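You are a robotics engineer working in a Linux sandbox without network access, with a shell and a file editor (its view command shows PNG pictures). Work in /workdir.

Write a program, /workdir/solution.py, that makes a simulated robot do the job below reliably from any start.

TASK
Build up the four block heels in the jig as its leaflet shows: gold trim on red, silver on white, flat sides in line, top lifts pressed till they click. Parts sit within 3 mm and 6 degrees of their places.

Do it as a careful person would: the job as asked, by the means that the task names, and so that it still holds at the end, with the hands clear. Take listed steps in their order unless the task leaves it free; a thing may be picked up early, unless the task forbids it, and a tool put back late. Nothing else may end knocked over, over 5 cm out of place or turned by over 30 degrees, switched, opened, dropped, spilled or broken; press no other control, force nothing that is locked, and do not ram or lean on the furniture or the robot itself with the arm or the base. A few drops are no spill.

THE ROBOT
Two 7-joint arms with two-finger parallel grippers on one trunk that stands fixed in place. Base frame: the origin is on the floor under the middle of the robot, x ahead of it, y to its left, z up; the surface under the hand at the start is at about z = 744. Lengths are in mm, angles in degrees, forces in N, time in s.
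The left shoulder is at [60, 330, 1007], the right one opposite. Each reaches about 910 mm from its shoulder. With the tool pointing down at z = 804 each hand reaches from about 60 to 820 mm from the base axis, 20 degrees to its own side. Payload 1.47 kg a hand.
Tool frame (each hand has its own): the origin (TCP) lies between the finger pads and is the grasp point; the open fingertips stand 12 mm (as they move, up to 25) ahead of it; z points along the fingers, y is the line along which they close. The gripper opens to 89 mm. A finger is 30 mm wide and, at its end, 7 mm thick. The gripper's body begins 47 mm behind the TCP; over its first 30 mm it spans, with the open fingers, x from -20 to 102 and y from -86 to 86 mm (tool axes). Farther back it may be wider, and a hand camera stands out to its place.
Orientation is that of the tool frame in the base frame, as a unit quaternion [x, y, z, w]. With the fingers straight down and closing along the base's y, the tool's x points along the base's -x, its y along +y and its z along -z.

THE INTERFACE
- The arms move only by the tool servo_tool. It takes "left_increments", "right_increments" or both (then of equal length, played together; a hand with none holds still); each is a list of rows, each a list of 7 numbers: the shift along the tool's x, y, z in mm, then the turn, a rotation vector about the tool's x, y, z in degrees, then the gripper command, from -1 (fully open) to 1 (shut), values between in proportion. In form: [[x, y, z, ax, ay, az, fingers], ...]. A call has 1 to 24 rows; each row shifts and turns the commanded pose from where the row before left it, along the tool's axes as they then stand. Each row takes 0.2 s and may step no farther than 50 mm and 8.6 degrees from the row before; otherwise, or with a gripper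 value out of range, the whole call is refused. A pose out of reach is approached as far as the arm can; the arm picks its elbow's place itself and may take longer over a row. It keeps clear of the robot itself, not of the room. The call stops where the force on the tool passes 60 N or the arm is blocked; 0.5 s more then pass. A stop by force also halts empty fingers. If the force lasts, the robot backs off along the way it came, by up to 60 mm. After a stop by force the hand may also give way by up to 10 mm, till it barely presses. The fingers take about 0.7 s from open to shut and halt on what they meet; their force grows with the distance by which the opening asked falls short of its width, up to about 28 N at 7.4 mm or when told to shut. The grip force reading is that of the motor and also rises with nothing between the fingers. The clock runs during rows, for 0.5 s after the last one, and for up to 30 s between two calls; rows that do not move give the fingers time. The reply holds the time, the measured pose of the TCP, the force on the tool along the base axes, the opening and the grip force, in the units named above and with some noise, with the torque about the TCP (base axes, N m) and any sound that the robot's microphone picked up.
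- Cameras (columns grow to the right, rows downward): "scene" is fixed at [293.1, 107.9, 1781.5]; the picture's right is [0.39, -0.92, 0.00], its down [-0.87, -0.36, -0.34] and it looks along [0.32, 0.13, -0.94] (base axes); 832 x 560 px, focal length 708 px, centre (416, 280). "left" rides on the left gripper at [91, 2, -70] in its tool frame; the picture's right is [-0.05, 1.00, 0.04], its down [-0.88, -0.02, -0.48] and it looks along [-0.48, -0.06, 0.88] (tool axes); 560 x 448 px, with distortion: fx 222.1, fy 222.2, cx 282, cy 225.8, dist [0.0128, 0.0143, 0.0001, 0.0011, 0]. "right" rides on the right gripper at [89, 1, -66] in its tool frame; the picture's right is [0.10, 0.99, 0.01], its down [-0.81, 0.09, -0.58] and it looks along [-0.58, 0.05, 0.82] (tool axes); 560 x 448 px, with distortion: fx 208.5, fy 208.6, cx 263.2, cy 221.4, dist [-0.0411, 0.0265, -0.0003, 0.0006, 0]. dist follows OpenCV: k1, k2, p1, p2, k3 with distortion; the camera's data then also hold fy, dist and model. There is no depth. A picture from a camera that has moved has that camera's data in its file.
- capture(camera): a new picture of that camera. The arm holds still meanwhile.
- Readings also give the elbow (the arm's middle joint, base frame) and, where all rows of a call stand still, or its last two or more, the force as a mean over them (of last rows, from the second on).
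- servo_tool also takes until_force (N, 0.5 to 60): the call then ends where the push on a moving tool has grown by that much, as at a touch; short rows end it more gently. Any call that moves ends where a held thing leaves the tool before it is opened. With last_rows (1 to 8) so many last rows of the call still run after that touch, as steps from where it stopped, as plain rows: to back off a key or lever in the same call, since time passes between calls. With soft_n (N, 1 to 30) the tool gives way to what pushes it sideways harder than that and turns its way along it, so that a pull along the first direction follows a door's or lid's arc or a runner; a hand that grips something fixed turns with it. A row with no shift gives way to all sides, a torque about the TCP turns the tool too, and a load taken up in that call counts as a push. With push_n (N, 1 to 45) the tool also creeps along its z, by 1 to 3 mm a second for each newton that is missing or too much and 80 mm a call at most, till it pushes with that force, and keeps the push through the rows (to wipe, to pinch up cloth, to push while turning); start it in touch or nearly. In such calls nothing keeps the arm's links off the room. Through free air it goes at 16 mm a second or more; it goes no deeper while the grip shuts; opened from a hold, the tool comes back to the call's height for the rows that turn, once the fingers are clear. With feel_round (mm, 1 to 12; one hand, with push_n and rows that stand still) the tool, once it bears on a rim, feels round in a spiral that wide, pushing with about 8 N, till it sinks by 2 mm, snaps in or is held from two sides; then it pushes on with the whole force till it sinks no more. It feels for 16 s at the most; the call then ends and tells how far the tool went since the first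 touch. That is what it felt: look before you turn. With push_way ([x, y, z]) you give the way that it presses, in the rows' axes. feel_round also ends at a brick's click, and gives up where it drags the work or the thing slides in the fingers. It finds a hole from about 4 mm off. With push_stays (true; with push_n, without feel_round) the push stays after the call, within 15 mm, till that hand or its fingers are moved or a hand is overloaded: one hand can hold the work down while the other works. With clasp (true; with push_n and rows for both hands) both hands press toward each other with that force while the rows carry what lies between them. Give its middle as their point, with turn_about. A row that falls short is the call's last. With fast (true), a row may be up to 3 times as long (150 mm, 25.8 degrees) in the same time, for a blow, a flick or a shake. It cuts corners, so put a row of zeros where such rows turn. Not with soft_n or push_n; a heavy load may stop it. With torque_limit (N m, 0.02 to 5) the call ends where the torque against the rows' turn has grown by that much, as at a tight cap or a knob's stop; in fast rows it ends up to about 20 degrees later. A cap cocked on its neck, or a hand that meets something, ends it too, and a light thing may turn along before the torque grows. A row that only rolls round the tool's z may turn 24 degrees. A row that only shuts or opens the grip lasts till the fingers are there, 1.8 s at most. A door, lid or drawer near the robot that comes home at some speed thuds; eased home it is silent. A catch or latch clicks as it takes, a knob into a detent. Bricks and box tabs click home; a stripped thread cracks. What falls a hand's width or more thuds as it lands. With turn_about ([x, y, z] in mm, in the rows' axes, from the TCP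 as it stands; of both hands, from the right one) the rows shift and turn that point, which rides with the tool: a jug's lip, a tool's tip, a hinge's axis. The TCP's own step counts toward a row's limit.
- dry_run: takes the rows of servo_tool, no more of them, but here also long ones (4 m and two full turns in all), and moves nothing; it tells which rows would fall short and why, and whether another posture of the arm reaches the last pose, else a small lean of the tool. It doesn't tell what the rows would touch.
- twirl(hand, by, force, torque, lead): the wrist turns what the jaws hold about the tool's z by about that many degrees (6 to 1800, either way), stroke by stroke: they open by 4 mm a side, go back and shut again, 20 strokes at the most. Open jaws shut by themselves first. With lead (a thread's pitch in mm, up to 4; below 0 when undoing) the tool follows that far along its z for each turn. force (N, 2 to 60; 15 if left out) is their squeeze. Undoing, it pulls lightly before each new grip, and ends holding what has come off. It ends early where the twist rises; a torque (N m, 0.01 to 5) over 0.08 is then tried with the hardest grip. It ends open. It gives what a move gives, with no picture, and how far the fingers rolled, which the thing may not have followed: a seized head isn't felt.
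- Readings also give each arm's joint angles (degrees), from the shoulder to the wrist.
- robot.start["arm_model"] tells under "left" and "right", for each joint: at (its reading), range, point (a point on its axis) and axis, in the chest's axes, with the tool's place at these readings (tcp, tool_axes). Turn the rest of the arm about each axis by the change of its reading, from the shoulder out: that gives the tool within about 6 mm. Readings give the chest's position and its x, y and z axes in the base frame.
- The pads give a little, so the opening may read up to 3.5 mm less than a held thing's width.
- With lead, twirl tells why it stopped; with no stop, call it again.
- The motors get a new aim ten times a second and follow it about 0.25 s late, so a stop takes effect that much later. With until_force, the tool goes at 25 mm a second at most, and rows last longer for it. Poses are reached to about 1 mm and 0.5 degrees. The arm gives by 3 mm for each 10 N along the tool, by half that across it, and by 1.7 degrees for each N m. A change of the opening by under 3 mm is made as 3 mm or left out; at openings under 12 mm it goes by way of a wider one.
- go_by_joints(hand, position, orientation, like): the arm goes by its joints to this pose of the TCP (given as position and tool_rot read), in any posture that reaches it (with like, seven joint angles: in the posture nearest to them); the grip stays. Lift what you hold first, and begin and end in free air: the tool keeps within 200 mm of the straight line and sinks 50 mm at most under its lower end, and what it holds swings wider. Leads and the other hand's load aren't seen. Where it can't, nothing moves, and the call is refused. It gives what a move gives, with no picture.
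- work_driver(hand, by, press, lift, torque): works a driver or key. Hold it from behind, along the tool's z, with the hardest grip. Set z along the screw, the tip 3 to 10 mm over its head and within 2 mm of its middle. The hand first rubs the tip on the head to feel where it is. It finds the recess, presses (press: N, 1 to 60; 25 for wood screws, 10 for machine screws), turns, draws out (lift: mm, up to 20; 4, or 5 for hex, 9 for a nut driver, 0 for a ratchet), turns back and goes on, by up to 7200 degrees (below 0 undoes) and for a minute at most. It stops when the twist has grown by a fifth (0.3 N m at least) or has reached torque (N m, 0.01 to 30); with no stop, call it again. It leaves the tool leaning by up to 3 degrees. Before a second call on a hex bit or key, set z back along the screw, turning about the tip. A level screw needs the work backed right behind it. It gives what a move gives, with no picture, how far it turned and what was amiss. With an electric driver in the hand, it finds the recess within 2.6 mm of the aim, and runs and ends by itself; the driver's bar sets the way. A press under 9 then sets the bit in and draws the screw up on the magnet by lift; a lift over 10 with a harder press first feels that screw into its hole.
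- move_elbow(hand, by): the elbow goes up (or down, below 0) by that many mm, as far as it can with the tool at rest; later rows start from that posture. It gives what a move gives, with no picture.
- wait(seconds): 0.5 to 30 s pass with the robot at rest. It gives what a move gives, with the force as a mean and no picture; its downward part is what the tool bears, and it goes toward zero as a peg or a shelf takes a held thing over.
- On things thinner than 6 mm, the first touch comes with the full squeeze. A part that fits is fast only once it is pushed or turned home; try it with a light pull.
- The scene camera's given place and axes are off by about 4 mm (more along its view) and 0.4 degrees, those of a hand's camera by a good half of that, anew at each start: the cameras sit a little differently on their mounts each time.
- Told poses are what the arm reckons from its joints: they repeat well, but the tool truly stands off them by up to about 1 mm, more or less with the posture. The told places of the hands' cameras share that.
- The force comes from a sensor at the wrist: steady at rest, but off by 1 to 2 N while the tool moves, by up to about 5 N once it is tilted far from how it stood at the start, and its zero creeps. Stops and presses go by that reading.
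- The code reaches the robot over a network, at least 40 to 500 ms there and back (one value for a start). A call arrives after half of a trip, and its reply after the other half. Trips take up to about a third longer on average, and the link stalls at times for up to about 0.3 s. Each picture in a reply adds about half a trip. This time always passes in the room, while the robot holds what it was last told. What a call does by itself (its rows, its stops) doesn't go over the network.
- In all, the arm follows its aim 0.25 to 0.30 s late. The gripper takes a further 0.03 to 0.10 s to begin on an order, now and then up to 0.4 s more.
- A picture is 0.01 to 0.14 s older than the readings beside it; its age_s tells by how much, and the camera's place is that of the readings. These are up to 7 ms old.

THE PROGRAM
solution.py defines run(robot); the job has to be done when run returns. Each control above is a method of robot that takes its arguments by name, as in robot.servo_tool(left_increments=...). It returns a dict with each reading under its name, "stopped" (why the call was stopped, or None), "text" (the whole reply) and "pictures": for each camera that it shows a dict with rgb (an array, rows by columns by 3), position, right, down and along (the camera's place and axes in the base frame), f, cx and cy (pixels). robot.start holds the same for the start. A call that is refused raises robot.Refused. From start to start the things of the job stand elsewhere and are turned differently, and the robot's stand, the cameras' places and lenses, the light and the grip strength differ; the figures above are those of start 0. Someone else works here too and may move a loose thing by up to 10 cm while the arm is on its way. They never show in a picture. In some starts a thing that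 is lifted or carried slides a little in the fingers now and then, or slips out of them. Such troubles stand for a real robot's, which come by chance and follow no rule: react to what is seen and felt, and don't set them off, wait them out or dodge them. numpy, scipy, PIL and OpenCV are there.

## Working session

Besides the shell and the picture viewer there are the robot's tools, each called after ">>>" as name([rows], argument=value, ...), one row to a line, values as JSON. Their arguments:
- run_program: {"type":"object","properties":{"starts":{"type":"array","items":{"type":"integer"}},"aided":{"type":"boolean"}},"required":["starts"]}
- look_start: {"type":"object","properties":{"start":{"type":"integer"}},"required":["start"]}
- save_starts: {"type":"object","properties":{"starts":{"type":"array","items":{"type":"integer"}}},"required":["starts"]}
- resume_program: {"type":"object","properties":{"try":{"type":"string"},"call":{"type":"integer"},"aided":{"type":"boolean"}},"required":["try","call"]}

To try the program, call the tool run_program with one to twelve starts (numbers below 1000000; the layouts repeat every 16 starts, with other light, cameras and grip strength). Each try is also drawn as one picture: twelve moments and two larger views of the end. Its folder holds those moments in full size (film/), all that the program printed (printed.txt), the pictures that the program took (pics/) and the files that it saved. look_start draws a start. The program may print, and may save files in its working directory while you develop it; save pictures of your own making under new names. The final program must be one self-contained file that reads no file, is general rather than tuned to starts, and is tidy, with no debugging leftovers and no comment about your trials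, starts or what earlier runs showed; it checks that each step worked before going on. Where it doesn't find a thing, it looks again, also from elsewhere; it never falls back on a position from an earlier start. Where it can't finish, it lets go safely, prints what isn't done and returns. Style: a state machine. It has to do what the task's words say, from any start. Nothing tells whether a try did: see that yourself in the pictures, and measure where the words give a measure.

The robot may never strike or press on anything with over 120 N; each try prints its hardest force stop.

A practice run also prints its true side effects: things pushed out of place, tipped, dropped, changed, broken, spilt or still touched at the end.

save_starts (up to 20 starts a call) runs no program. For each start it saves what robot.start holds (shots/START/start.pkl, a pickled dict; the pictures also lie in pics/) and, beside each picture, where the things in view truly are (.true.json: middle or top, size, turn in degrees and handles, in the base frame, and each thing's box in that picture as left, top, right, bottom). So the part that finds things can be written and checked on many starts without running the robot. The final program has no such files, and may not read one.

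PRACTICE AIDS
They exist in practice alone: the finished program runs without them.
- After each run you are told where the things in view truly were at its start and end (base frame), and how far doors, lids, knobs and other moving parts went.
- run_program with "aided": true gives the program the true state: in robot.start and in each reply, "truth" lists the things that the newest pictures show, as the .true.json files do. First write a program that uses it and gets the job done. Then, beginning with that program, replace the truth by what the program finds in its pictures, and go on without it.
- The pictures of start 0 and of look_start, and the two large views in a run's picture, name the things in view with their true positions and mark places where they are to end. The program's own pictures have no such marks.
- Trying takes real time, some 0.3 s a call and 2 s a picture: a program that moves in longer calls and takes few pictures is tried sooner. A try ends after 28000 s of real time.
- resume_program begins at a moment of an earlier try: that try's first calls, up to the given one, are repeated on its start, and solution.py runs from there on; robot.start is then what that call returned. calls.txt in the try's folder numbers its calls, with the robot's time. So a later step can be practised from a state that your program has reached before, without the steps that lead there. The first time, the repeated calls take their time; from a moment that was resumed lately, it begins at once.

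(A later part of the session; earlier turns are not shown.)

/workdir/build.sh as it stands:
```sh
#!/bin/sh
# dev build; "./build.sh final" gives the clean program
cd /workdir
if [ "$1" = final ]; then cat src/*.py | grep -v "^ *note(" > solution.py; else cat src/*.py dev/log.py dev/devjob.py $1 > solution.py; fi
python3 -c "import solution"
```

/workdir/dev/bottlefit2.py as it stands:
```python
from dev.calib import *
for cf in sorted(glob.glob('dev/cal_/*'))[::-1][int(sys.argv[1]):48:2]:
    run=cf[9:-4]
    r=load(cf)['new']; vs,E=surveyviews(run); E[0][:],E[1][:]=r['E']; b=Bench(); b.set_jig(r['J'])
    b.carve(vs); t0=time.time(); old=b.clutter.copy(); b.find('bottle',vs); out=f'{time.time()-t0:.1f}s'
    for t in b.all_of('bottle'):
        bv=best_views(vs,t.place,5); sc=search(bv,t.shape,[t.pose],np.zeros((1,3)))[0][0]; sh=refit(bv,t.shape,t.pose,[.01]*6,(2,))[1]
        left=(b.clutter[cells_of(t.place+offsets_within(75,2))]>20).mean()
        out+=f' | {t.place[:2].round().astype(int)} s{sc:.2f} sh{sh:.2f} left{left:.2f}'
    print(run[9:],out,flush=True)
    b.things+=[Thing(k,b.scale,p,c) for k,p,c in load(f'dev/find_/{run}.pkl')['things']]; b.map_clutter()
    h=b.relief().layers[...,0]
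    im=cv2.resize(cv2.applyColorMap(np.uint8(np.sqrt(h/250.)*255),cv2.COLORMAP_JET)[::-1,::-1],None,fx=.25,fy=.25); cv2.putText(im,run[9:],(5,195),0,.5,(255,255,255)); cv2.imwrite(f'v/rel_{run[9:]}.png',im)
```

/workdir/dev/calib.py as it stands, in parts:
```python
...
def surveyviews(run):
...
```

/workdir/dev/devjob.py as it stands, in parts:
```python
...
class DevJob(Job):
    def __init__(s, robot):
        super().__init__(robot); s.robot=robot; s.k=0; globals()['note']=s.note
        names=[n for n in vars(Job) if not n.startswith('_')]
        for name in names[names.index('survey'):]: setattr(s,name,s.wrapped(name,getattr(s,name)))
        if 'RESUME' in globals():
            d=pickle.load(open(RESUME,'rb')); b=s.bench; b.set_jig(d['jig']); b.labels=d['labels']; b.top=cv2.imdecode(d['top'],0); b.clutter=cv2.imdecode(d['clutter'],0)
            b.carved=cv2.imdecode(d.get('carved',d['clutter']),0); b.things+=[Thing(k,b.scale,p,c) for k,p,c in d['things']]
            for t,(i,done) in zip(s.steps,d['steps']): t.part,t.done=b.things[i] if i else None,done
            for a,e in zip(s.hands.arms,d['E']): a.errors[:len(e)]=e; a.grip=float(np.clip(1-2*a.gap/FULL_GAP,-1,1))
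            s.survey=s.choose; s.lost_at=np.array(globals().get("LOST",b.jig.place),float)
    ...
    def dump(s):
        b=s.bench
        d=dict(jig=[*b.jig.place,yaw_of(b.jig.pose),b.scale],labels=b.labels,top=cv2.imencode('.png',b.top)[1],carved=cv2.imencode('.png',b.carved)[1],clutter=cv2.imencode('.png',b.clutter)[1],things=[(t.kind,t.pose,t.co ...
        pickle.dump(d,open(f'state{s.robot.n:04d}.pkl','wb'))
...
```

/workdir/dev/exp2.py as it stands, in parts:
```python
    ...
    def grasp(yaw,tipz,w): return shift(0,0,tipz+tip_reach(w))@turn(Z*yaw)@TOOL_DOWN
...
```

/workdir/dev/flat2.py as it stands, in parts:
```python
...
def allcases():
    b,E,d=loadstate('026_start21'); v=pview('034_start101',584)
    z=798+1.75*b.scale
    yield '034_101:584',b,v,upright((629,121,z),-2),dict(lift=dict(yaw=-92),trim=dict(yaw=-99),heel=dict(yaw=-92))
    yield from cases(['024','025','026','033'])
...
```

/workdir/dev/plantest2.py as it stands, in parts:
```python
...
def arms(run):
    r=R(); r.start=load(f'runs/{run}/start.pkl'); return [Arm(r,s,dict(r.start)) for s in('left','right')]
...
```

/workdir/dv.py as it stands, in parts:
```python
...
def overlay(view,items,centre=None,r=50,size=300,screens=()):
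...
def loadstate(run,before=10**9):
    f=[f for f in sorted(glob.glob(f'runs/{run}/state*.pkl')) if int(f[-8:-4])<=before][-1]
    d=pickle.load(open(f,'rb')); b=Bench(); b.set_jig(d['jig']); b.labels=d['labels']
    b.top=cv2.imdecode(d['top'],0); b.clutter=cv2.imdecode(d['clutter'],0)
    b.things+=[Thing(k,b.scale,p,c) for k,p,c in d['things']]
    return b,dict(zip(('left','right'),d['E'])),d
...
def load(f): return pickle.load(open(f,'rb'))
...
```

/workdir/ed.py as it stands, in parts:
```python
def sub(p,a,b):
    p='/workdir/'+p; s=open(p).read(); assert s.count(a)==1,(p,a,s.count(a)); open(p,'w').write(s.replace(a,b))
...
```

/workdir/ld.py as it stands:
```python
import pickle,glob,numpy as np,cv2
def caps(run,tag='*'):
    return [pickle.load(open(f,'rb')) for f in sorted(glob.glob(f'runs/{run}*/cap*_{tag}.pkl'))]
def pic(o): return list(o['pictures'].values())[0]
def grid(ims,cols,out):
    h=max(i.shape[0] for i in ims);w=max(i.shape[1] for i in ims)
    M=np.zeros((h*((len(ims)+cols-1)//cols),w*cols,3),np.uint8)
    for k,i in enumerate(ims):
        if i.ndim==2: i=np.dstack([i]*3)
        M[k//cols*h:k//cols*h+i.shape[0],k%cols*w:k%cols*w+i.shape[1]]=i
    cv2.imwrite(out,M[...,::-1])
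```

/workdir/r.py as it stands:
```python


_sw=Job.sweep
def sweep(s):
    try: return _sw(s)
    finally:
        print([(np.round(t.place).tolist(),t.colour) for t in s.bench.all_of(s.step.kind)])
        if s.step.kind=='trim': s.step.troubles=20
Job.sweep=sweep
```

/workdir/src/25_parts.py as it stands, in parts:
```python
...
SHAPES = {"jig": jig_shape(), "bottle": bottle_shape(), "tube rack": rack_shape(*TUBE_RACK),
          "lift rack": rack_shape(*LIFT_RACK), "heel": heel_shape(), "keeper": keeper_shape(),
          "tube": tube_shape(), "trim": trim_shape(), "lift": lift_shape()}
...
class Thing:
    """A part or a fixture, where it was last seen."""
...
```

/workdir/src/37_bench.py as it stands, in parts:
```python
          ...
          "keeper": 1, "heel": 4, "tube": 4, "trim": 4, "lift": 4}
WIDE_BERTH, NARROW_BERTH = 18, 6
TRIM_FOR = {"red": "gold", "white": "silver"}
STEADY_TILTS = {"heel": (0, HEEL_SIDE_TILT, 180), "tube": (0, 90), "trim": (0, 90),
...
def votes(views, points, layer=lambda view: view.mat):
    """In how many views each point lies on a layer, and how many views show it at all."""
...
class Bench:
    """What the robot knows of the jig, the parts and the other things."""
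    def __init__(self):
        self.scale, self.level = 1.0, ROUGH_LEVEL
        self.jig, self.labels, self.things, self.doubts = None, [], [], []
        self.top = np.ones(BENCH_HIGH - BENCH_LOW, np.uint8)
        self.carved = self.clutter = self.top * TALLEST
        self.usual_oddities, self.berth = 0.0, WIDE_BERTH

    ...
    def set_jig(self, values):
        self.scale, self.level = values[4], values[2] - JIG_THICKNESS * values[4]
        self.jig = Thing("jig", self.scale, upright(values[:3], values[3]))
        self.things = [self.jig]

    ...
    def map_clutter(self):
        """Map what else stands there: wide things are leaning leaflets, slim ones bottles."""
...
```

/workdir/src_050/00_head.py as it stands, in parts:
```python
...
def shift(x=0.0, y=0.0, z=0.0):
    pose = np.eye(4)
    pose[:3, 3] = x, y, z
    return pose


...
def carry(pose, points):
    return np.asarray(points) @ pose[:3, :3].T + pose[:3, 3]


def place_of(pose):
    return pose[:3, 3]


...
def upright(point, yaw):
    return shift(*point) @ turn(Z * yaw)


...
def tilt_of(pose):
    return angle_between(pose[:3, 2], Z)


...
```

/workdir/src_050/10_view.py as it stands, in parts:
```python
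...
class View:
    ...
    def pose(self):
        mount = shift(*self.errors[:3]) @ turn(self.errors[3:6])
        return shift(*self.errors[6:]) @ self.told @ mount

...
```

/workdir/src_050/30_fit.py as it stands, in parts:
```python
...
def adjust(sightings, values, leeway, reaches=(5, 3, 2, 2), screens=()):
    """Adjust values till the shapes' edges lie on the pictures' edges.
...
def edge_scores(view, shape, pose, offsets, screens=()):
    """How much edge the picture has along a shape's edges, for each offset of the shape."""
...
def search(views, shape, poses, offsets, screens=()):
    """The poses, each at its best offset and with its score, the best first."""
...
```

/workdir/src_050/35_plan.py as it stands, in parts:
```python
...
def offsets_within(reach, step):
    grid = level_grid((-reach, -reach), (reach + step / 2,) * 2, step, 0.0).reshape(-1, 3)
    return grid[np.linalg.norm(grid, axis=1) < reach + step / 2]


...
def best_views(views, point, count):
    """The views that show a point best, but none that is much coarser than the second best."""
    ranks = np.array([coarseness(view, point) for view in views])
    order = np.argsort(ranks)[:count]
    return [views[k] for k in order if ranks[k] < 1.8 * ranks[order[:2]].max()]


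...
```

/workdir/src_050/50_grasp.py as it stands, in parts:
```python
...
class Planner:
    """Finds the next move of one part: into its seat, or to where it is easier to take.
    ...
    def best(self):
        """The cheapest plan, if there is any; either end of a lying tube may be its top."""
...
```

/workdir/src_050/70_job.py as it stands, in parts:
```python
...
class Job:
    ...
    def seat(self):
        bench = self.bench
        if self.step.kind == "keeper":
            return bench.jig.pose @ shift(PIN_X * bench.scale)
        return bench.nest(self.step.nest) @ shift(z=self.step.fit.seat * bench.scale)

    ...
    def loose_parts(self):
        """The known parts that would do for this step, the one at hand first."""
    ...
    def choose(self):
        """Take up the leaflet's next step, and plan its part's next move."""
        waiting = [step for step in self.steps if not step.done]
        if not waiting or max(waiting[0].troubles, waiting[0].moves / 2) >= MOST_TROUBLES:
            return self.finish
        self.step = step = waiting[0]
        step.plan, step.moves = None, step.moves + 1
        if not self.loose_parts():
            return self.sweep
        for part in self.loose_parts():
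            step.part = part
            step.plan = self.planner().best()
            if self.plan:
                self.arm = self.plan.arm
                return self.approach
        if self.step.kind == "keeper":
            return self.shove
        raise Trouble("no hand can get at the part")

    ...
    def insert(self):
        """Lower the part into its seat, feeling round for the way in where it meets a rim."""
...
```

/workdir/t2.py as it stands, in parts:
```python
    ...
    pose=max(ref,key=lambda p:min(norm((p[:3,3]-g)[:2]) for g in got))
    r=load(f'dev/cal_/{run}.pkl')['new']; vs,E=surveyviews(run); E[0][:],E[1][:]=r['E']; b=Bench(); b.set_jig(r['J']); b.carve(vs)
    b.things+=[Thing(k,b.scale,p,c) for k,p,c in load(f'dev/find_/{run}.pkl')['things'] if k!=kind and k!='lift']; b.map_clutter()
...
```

View /workdir/v/rels.png

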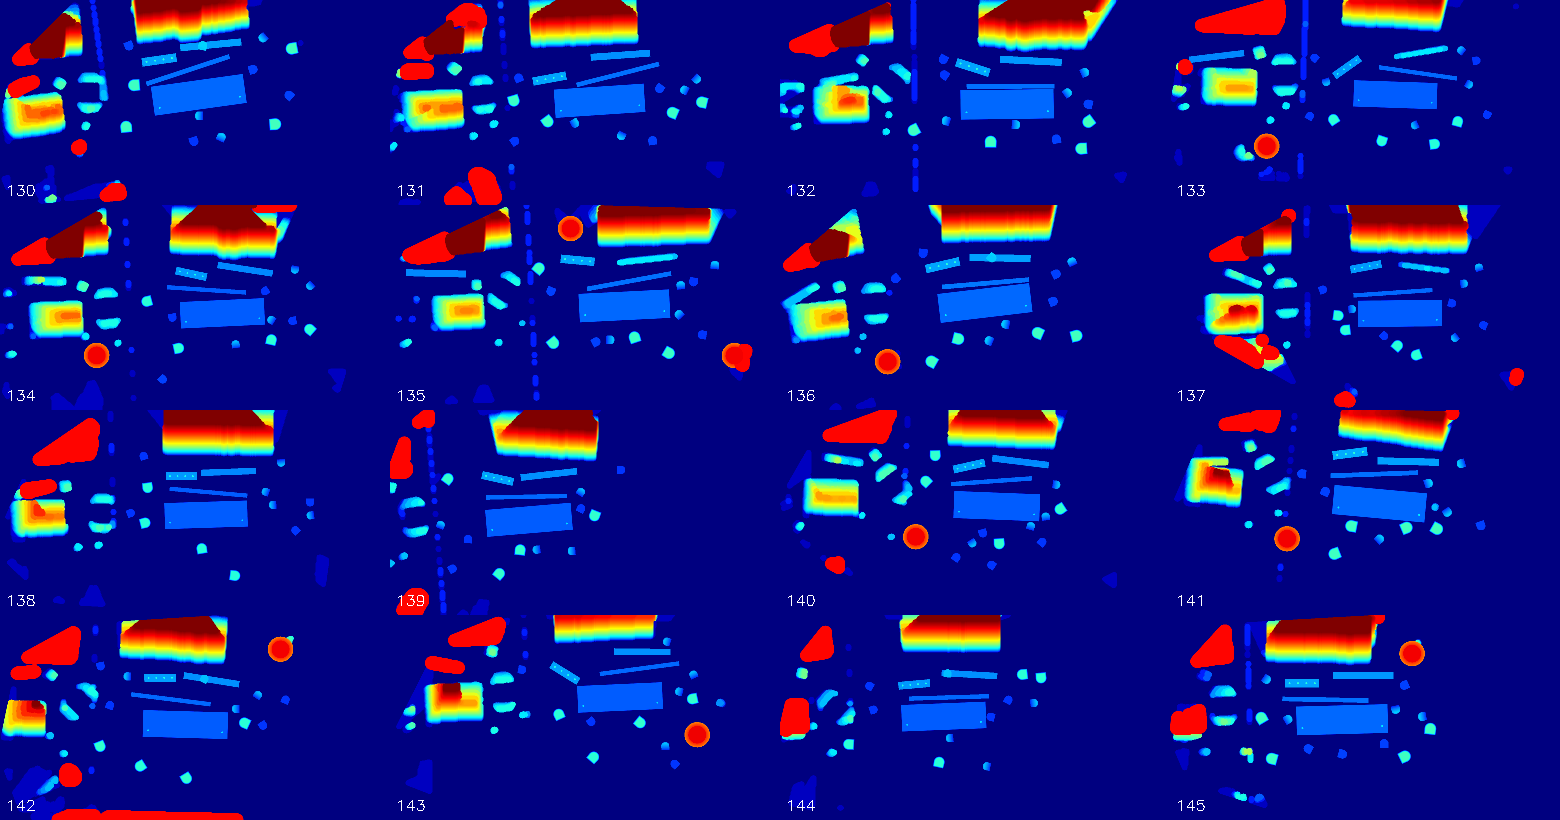

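```bash
cd /workdir; cat > t.py <<'EOF'
from dev.calib import *
rows=[]
for run,xy in (('046_start143',(912,-350)),('046_start142',(365,629)),('039_start131',(295,553)),('034_start101',(337,481))):
    r=load(f'dev/cal_/{run}.pkl')['new']; vs,E=surveyviews(run); E[0][:],E[1][:]=r['E']; b=Bench(); b.set_jig(r['J'])
    sh=SHAPES['bottle']; P=shift(*xy,b.level)
    bv=best_views(vs,place_of(P),5); s,P=search(bv[:4],sh,[P],offsets_within(15,1))[0]
    print(run,place_of(P),s,[round(float(edge_scores(v,sh,P,np.zeros((1,3)))[0]),2) for v in bv],adjust(lambda x:[(v,sh,P) for v in bv],[0],[1],(2,))[1],votes(vs,place_of(P)+Z*170,red))
    rows.append(np.hstack([overlay(v,[(sh,P)],place_of(P)+Z*70,90,260) for v in (bv*3)[:5]]))
cv2.imwrite('v/bot.png',np.vstack(rows)[...,::-1])
EOF
python3 t.py
```

```text
046_start143 [ 926.   -347.    739.91] 0.0211112 [0.01, 0.01] [0. 0.] (np.int64(0), np.int64(0))
046_start142 [365.   630.   747.71] 0.3621565 [0.45, 0.26, 0.37] [0.65 0.57 0.85] (np.int64(0), np.int64(2))
039_start131 [296.   555.   742.39] 0.2772463 [0.44, 0.28, 0.26, 0.14] [0.65 0.6  0.78 0.38] (np.int64(0), np.int64(2))Traceback (most recent call last):
  File "/workdir/t.py", line 4, in <module>
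    r=load(f'dev/cal_/{run}.pkl')['new']; vs,E=surveyviews(run); E[0][:],E[1][:]=r['E']; b=Bench(); b.set_jig(r['J'])
      ~~~~^^^^^^^^^^^^^^^^^^^^^^^
  File "/workdir/dv.py", line 36, in load
    def load(f): return pickle.load(open(f,'rb'))
                                    ~~~~^^^^^^^^
FileNotFoundError: [Errno 2] No such file or directory: 'dev/cal_/034_start101.pkl'
```

View /workdir/v/bot.png

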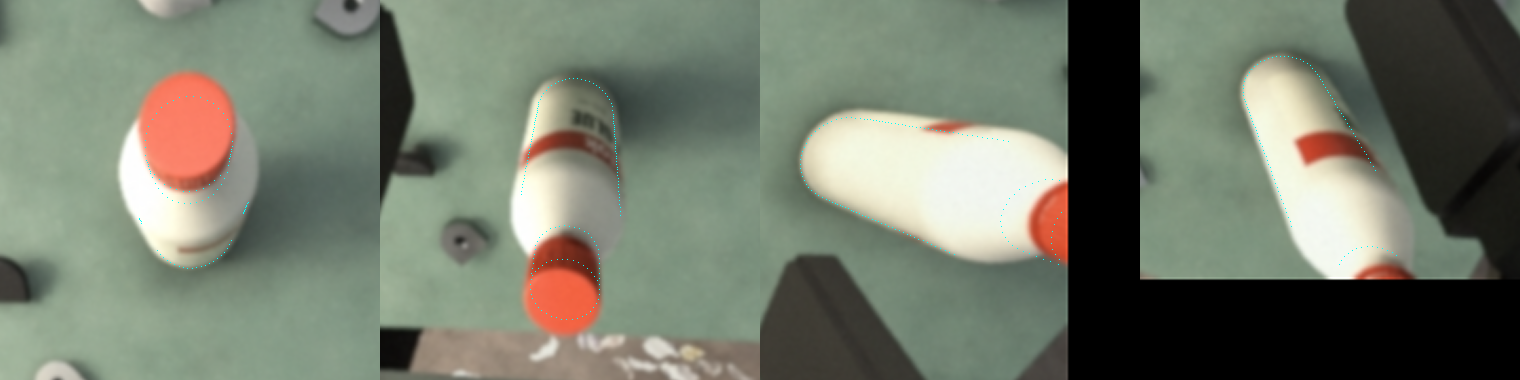

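```bash
cd /workdir && ls dev/cal_ | grep -E "101|143"; sed -i "s/('034_start101',(337,481))/('046_start139',(245,808))/" t.py; python3 t.py
```

```text
035_start101.pkl
046_start143.pkl
046_start143 [ 926.   -347.    739.91] 0.0211112 [0.01, 0.01] [0. 0.] (np.int64(0), np.int64(0))
046_start142 [365.   630.   747.71] 0.3621565 [0.45, 0.26, 0.37] [0.65 0.57 0.85] (np.int64(0), np.int64(2))
039_start131 [296.   555.   742.39] 0.2772463 [0.44, 0.28, 0.26, 0.14] [0.65 0.6  0.78 0.38] (np.int64(0), np.int64(2))
046_start139 [244.   810.   745.54] 0.31558228 [0.33, 0.29, 0.24, 0.4] [0.64 0.86 0.83 0.98] (np.int64(0), np.int64(1))
```

View /workdir/v/bot.png

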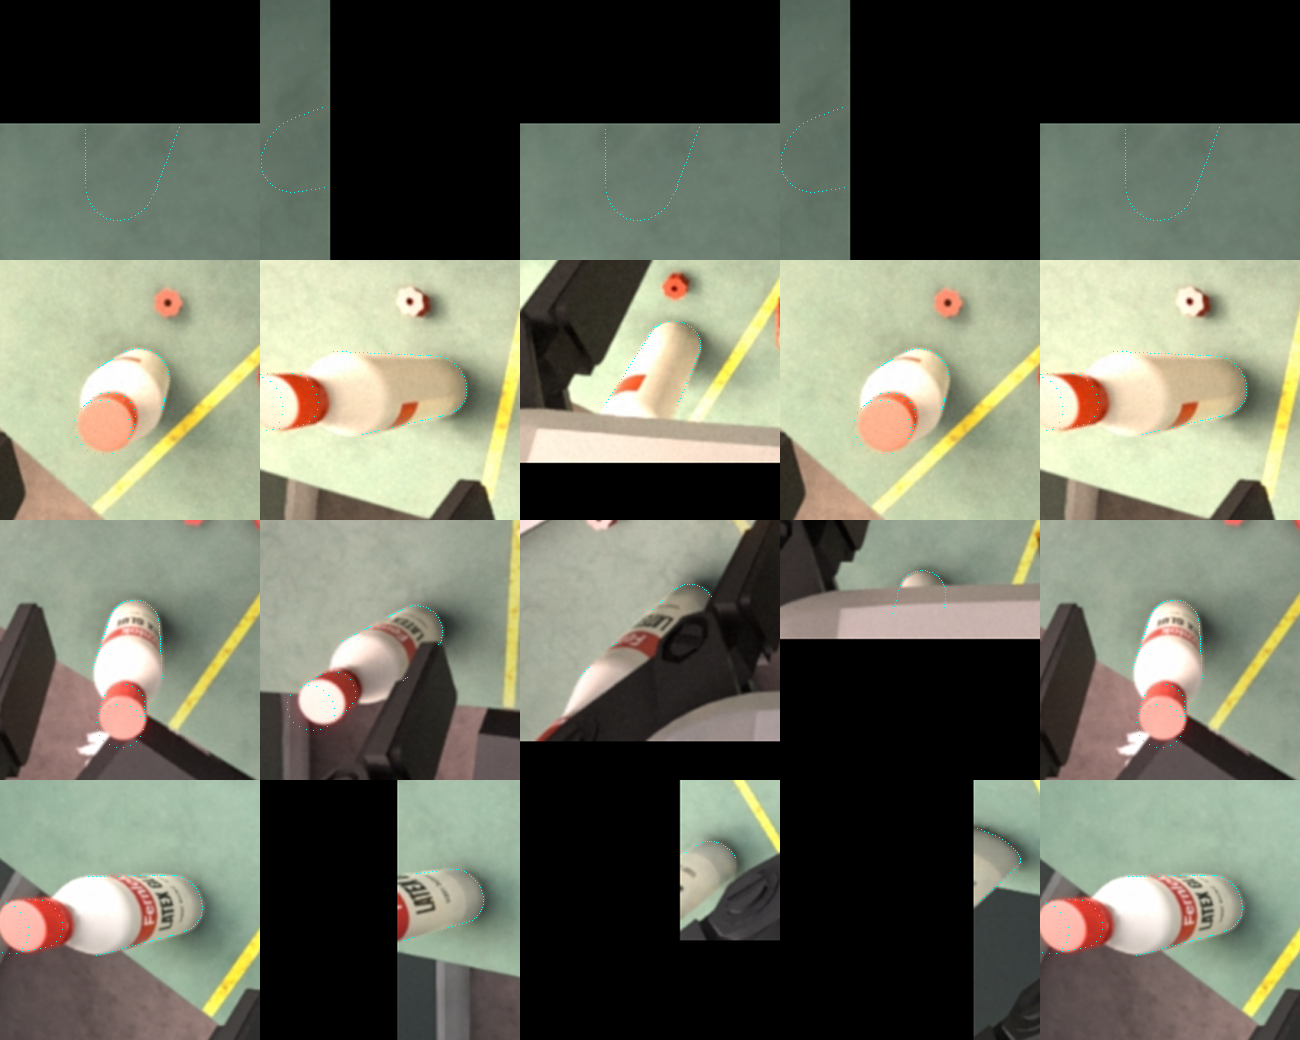

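```bash
cd /workdir; python3 - <<'EOF'
from ed import *
sub('src/37_bench.py','WIDE_BERTH, NARROW_BERTH = 18, 6\n','BERTHS = 18, 12, 6\n')
sub('src/37_bench.py','0.0, WIDE_BERTH','0.0, BERTHS[0]')
sub('src/70_job.py','''        for part in self.loose_parts():
            step.part = part
''','''        for berth, part in itertools.product(BERTHS, self.loose_parts()):
            self.bench.berth, step.part = berth, part
''')
sub('src/70_job.py','''                return self.approach
        if self.step.kind == "keeper":
''','''                return self.approach
        self.bench.berth = BERTHS[0]
        if self.step.kind == "keeper":
''')
EOF
cat > t.py <<'EOF'
import dv
from dv import *
import sys; sys.path.insert(0,'dev')
from plantest2 import arms, play, seat
dv.note=lambda *a:None
run='050_start143'
rng=np.random.default_rng(int(sys.argv[1]))
b,E,d=loadstate(run,400); A=arms(run)
for a in A: a.errors[:]=E[a.side]
b.carved=cv2.imdecode(d['carved'],0)
part=b.things[-1]; b.things.append(Thing('bottle',1,shift(521,-309,b.level))); b.map_clutter()
def tr(name):
    t=time.time(); out=[]
    for b.berth in BERTHS:
        p=Planner(b,A,part,seat(b,'trim',3),[]).best()
        if p: break
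    print(name,b.berth,p and f'{p.arm.side} c{p.cost:.0f} g{p.grasp.good_for} final {p.final} lean {180-tilt_of(part.pose@p.grasp.tool):.0f}',f'{time.time()-t:.0f}s',flush=True)
tr('real')
for r in (55,62,70,80,90):
  for k in range(3):
    a=rng.uniform(-180,180); part.pose=upright(carry(upright((521,-309,b.level),a),X*r),rng.uniform(0,360)); tr(f'r{r} a{a:.0f}')
EOF
(python3 t.py 0 > v/a0.txt 2>&1 & python3 t.py 1 > v/a1.txt 2>&1; wait); cat v/a0.txt v/a1.txt
```

```text
real 18 right c17 g0 final False lean 15 15s
r55 a49 6 right c22 g0 final False lean 55 39s
r55 a-165 6 left c33 g1 final False lean 62 39s
r55 a113 6 right c23 g0 final False lean 62 39s
r62 a38 6 right c16 g0 final False lean 30 21s
r62 a16 6 None 11s
r62 a114 12 right c25 g0 final False lean 62 35s
r70 a129 18 right c23 g0 final False lean 55 32s
r70 a83 18 right c23 g1 final False lean 62 29s
r70 a131 18 right c23 g0 final False lean 55 32s
r80 a-72 18 right c16 g0 final False lean 30 17s
r80 a-170 18 right c20 g0 final False lean 15 29s
r80 a61 18 right c7 g2 final True lean 25 4s
r90 a42 18 right c6 g2 final True lean 16 4s
r90 a179 18 left c7 g2 final True lean 25 4s
r90 a67 18 right c7 g2 final True lean 25 4s
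real 18 right c17 g0 final False lean 15 15s
r55 a4 6 None 11s
r55 a-128 6 right c27 g1 final False lean 62 38s
r55 a-68 6 right c22 g0 final False lean 62 36s
r62 a118 12 right c26 g0 final False lean 62 35s
r62 a18 6 right c13 g2 final False lean 25 11s
r62 a91 12 right c23 g1 final False lean 62 33s
r70 a-61 18 right c23 g1 final False lean 62 28s
r70 a-71 18 right c21 g0 final False lean 55 29s
r70 a-132 18 right c22 g1 final False lean 55 30s
r80 a-107 18 right c8 g2 final True lean 25 4s
r80 a90 18 right c12 g2 final False lean 25 4s
r80 a-5 18 right c12 g2 final False lean 25 4s
r90 a166 18 left c12 g2 final False lean 16 5s
r90 a15 18 right c6 g2 final True lean 16 4s
r90 a-122 18 right c6 g2 final True lean 25 4s
```

```bash
cd /workdir && grep -n "STATE trim 4" runs/050_start143/log.txt | head -12; ls runs/050_start143 | grep state03[89]; python3 - <<'EOF'
from dv import *
import glob
f='runs/050_start143/state0390.pkl'; d=load(f); print([k for k,_,_ in d['things']])
b,E,_=loadstate('050_start143',390)
b.carved=cv2.imdecode(d['carved'],0); t=Thing('bottle',1,shift(521,-309,b.level)); b.things.append(t); b.map_clutter()
d['things'].append(('bottle',t.pose,None)); d['clutter']=cv2.imencode('.png',b.clutter)[1]; d['carved']=cv2.imencode('.png',b.carved)[1]
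pickle.dump(d,open('dev/state143.pkl','wb'))
EOF
echo 'RESUME="/workdir/dev/state143.pkl"' > r.py; ./build.sh r.py
```

```text
624:# STATE trim 4 approach call 371
635:# STATE trim 4 grip call 379
640:# STATE trim 4 carry_over call 382
643:# STATE trim 4 recover call 383
645:# STATE trim 4 search call 384
653:# STATE trim 4 choose call 390
656:# STATE trim 4 recover call 390
657:# STATE trim 4 search call 390
666:# STATE trim 4 choose call 397
669:# STATE trim 4 recover call 397
670:# STATE trim 4 search call 397
679:# STATE trim 4 choose call 404
state0390.pkl
state0397.pkl
['tube rack', 'tube', 'tube', 'tube', 'tube', 'lift rack', 'heel', 'heel', 'heel', 'heel', 'trim', 'trim', 'trim', 'lift', 'lift', 'lift', 'lift', 'keeper', 'trim']
```

>>> resume_program(try="050_start143", call=390, aided=true)

```text
start 143: the program ran to its end; ended at 1219 s after 271 calls; force stops 0; side effects: none; picture: runs/051_start143/film.png
truly, at the start (base frame, mm): keeper bar middle [785.0, -78.0, 747.0], turned -82.0 degrees; red block heel middle [602.0, 244.0, 762.0], turned -66.0 degrees; steel heel tube middle [791.0, 260.0, 763.0], turned 145.0 degrees; gold trim plate middle [780.0, 391.0, 744.0], turned 169.0 degrees; red block heel middle [568.0, -82.0, 762.0], turned 141.0 degrees; steel heel tube middle [775.0, 233.0, 763.0], turned -119.0 degrees; gold trim plate middle [572.0, 114.0, 744.0], turned 129.0 degrees; white block heel middle [664.0, -289.0, 762.0], turned 12.0 degrees; steel heel tube middle [759.0, 207.0, 763.0], turned -121.0 degrees; silver trim plate middle [404.0, -219.0, 744.0], turned -43.0 degrees; white block heel middle [432.0, 104.0, 762.0], turned -131.0 degrees; steel heel tube middle [742.0, 180.0, 763.0], turned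 15.0 degrees; silver trim plate middle [644.0, -402.0, 744.0], turned 152.0 degrees; top lift middle [695.0, -232.0, 749.0], turned -17.0 degrees; top lift middle [479.0, -182.0, 749.0], turned -89.0 degrees; top lift middle [765.0, -292.0, 749.0], turned -66.0 degrees
truly, at the end (base frame, mm): keeper bar middle [643.0, -2.0, 759.0], turned -87.0 degrees; red block heel middle [669.0, 105.0, 774.0], turned -88.0 degrees; gold trim plate middle [669.0, 106.0, 800.0], turned -88.0 degrees; red block heel middle [673.0, 35.0, 774.0], turned -87.0 degrees; gold trim plate middle [674.0, 35.0, 800.0], turned -88.0 degrees; white block heel middle [679.0, -106.0, 774.0], turned -87.0 degrees; steel heel tube middle [677.0, -36.0, 786.0], turned -115.0 degrees; silver trim plate middle [677.0, -36.0, 800.0], turned -88.0 degrees; white block heel middle [676.0, -36.0, 774.0], turned -88.0 degrees; steel heel tube middle [679.0, -106.0, 786.0], turned 3.0 degrees; silver trim plate middle [680.0, -106.0, 800.0], turned -87.0 degrees; top lift middle [677.0, -36.0, 802.0], turned -88.0 degrees; top lift middle [669.0, 105.0, 802.0], turned -86.0 degrees; top lift middle [679.0, -106.0, 802.0], turned -87.0 degrees; top lift middle [673.0, 35.0, 802.0], turned -90.0 degrees
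Not done: keeper, tube 1, tube 2, tube 3, tube 4
```

```bash
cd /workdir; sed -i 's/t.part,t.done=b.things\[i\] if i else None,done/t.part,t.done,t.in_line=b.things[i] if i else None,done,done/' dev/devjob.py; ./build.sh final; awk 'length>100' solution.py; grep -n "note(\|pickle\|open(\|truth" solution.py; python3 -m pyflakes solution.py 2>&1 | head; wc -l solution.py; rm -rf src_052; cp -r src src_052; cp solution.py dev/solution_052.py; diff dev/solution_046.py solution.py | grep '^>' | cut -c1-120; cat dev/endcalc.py
```

```text
python3.13: No module named pyflakes
2264 solution.py
>     """A picture with its camera, corrected by the errors of its arm.
>     The errors are the camera's shift and turn on its mount, and the hand's shift over the bench.
>     """
> 
>     def __init__(self, picture, errors):
>         self.errors = errors
>         mount = shift(*self.errors[:3]) @ turn(self.errors[3:6])
>         return shift(*self.errors[6:]) @ self.told @ mount
> def bottle_shape():
>     """A glue bottle; it is no part of the kit, and is not scaled with it."""
>     foot, shoulder, neck, top = map(circle, (33, 33, 17.5, 17.5), (3, 122, 156.5, 180))
>     shape = Shape(spacing=4).add_body(foot, shoulder, ["low", "side"])
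>     return shape.add_body(shoulder, neck, []).add_body(neck, top)
> 
> 
> SHAPES = {"jig": jig_shape(), "bottle": bottle_shape(), "tube rack": rack_shape(*TUBE_RACK),
>         self.shape = SHAPES[kind].scaled(1 if kind == "bottle" else scale)
>     """The views that show a point best, but none that is much coarser than the second best."""
>     ranks = np.array([coarseness(view, point) for view in views])
>     order = np.argsort(ranks)[:count]
>     return [views[k] for k in order if ranks[k] < 1.8 * ranks[order[:2]].max()]
> KIT_SPREAD = 450
> ERROR_LEEWAY = [2, 2, 3, 0.25, 0.25, 0.25, 1, 1]
> COUNTS = {"bottle": 4, "tube rack": 1, "lift rack": 1,
>           "keeper": 1, "heel": 4, "tube": 4, "trim": 4, "lift": 4}
> BERTHS = 18, 12, 6
>         self.usual_oddities, self.berth = 0.0, BERTHS[0]
>     def lacks(self, kind, colour=None):
>         """Whether some of a kind are not known; where they come in colours, half have each."""
>         known = sum(colour in (None, thing.colour) for thing in self.all_of(kind))
>         return known < COUNTS[kind] / (2 if colour else 1)
>         """All that is in the way; the bottles topple easily and are given a berth."""
>         things = heights_of([thing for thing in self.things if thing is not without], self.level)
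>         shunned = grown(heights_of(self.all_of("bottle"), self.level - self.berth), self.berth)
>         return Relief(np.max([self.clutter, things, shunned], 0), self.level)
>     def calibrate(self, views, arms, height_leeway=12.0):
>         """Fit the jig's place and size together with the errors of the arms and their cameras."""
>             for arm, errors in zip(arms, np.split(values[5:], len(arms))):
>                 arm.errors[:] = errors
>                            *np.ravel([arm.errors for arm in arms])],
>                [6, 6, height_leeway, 1, 0.03] + ERROR_LEEWAY * len(arms), (7, 5, 4, 3, 2, 2))
>         far_out = max(0, norm(thing.place - self.jig.place) - KIT_SPREAD)
>         needed = (SURE_SCORE + min(far_out / 2000, 0.08)) * clarity(kind) - 0.04 * askew
>             if score > needed and not self.overlaps(thing):
>     def match_bottles(self, views):
>         """The matches of a bottle where something tall stands."""
>         grid = level_grid(BENCH_LOW, BENCH_HIGH, 4, self.level)
>         tall = cv2.blur(np.float32(self.clutter[cells_of(grid)] == BOTTLE_HEIGHT), (25, 25))
>         for at in peaks(tall, 10, 20, 0.4):
>             yield self.match("bottle", views, [shift(*grid[at])], 30)
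> 
>             for at in peaks(marks * (self.top * (taken == 0))[cells_of(grid)], 12, 36, 0.12):
>         elif kind == "bottle":
>             matches = self.match_bottles(views)
>             if self.lacks(kind, thing.colour) and not self.overlaps_kin(thing) and doubts < 3:
>         if contrast(pose) < 0.1:
>         self.errors = np.zeros(len(ERROR_LEEWAY))
>         self.camera = inverse(self.pose) @ View(robot.start["pictures"][side], self.errors).pose
>         return self.correction @ pose
> 
>     @property
>     def correction(self):
>         """The shift from where the arm reckons its tool to be to where it is."""
>         return shift(*self.errors[6:])
>         told = inverse(self.correction) @ pose
>         reply = self.call("go_by_joints", hand=self.side, position=place_of(told).tolist(),
>                           orientation=Rotation.from_matrix(told[:3, :3]).as_quat().tolist(),
>         view = View(self.robot.capture(camera=self.side)["pictures"][self.side], self.errors)
>         view.mask_hand(self.correction @ view.told @ inverse(self.camera), self.gap)
> MOST_TROUBLES, MOST_STRAIGHTENINGS, MOST_TWIST = 10, 8, 6
>         self.part = self.plan = None
>         self.pressed = self.in_line = self.done = False
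>         undone = [str(step) for step in self.steps if not (step.done and step.in_line)]
>         arm, lift, seat = self.arm, self.part, self.seat()
>         place = lift.place - Z * TRIM_HEIGHT * self.bench.scale
>         spin = np.clip(wrap(yaw_of(seat) + 180 - arm.azimuth(place)), -165, 165)
>         for beyond, lean in ((50, 20), (10, 0)):
>             view = self.hands.look(arm, carry(seat, (beyond, 0, 5)), 65, spin, lean)
>             _, from_here = search([view], lift.shape, [lift.pose], offsets_within(7, 0.5))[0]
>             trim.pose = moved_to(seat, place + place_of(from_here - lift.pose))
>             if self.bench.see_flat_side(trim, view):
>                 trim.pose = moved_to(trim.pose, place)
>                 return True
>         return False
>         self.bench.calibrate(self.views, self.hands.arms)
>         bench.calibrate(self.views, self.hands.arms)
>         bench.calibrate(self.views, self.hands.arms, 0.01)
>         for berth, part in itertools.product(BERTHS, self.loose_parts()):
>             self.bench.berth, step.part = berth, part
>         self.bench.berth = BERTHS[0]
>             self.step_of(thing.kind).in_line = abs(yaw_of(error)) <= max(limit, MOST_TWIST)
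>             if (turned or shifted) and step.straightenings < MOST_STRAIGHTENINGS:
import numpy as np
# keeper x,y,yaw ; then per nest (from +y): heel, trim, lift as x,y,yaw
D={110:[(533,179,-92),(569,283,-92,569,283,-92,569,283,-91),(567,213,-92,568,213,-92,567,212,-92),(565,142,-92,565,142,-92,565,142,-91),(563,73,-91,563,73,-91,563,73,-92)],
111:[(642,-1,-87),(670,106,-87,670,106,-87,671,106,-87),(673,35,-86,673,35,-86,673,35,-88),(677,-35,-87,677,-35,-87,677,-35,-89),(678,-105,-87,678,-105,-87,678,-105,-88)],
112:[(566,263,-88),(594,370,-88,595,369,-88,595,370,-91),(597,300,-89,598,300,-88,597,300,-88),(599,231,-87,600,231,-87,600,231,-87),(602,160,-88,604,160,-87,603,160,-88)],
113:[(551,230,-88),(584,345,-89,585,345,-89,584,345,-89),(585,269,-89,586,269,-89,586,270,-88),(588,194,-89,589,194,-89,589,194,-89),(588,118,-88,588,118,-89,588,118,-90)],
114:[(590,121,-82),(610,239,-82,610,239,-82,611,239,-82),(620,163,-82,620,163,-82,620,163,-82),(631,87,-87,632,87,-85,632,87,-82),(642,11,-82,642,12,-82,642,11,-83)],
115:[(568,79,-86),(594,193,-87,594,193,-87,595,193,-87),(599,119,-88,599,119,-85,599,119,-87),(605,44,-86,605,43,-88,605,44,-87),(610,-31,-86,611,-31,-86,610,-31,-86)],
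116:[(552,11,-89),(586,127,-89,586,128,-89,587,127,-89),(587,51,-89,587,51,-89,587,51,-90),(588,-27,-90,589,-27,-90,589,-27,-89),(589,-105,-89,590,-105,-89,589,-105,-89)],
117:[(594,19,-92),(628,122,-91,628,122,-92,629,122,-93),(626,52,-92,627,52,-92,626,52,-93),(624,-17,-91,625,-16,-92,624,-17,-92),(622,-85,-92,622,-85,-93,622,-85,-93)],
118:[(540,29,-87),(568,135,-87,570,135,-86,569,135,-87),(570,65,-88,570,66,-88,570,65,-86),(574,-4,-86,574,-4,-88,574,-4,-87),(577,-74,-88,577,-74,-88,577,-74,-91)],
119:[(567,-20,-87),(596,95,-88,597,94,-87,597,95,-88),(600,20,-87,601,20,-87,600,20,-87),(604,-55,-86,604,-55,-86,604,-55,-85),(606,-131,-87,607,-130,-87,607,-131,-87)],
120:[(577,97,-83),(599,216,-82,599,216,-82,600,216,-83),(608,139,-84,608,139,-84,608,139,-85),(618,63,-82,618,64,-83,618,63,-83),(627,-13,-83,627,-12,-83,627,-13,-83)],
121:[(539,-1,-89),(569,104,-87,570,105,-88,570,104,-89),(570,34,-89,571,34,-88,571,34,-89),(571,-36,-89,571,-36,-89,571,-36,-90),(571,-105,-89,571,-105,-89,571,-105,-88)]}
for s,(k,*N) in D.items():
    N=np.array(N,float).reshape(4,3,3); d=N[0,0,:2]-N[3,0,:2]; sc=np.hypot(*d)/3/69.87
    a=np.radians(k[2]+90); ex=np.array([np.cos(a),np.sin(a)]); ey=np.array([-ex[1],ex[0]])
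    P=np.array(k[:2])+sc*(33.13*ex+np.outer(1.5-np.arange(4),69.87*ey))
    e=N[...,:2]-P[:,None]
    print(s,'max mm %.1f'%np.linalg.norm(e,axis=2).max(),'heel dx',(e[:,0]@ex).round(1),'max deg',np.abs(N[...,2]-k[2]).max())
import glob,pickle,collections
J=collections.defaultdict(list)
for run in sorted(glob.glob('runs/02[4-7]*')+glob.glob('runs/03[35]*')):
    fs=sorted(glob.glob(run+'/state*.pkl'))
    if fs: J[int(run.split('start')[1])%16].append(pickle.load(open(fs[-1],'rb'))['jig'])
print()
for s,(k,*N) in D.items():
    j=np.mean(J[s%16],0); N=np.array(N,float).reshape(4,3,3); sc=j[4]
    a=np.radians(j[3]); ex=np.array([np.cos(a),np.sin(a)]); ey=np.array([-ex[1],ex[0]])
    P=np.array(k[:2])+sc*(33.13*ex+np.outer(1.5-np.arange(4),69.87*ey)); e=N[...,:2]-P[:,None]
    print(s,len(J[s%16]),'yaw %.2f sc %.3f'%(j[3],sc),'max mm %.1f'%np.linalg.norm(e,axis=2).max(),'heel dx',(e[:,0]@ex).round(1),'max deg',np.abs(N[...,2]+90-j[3]).max().round(1))
```

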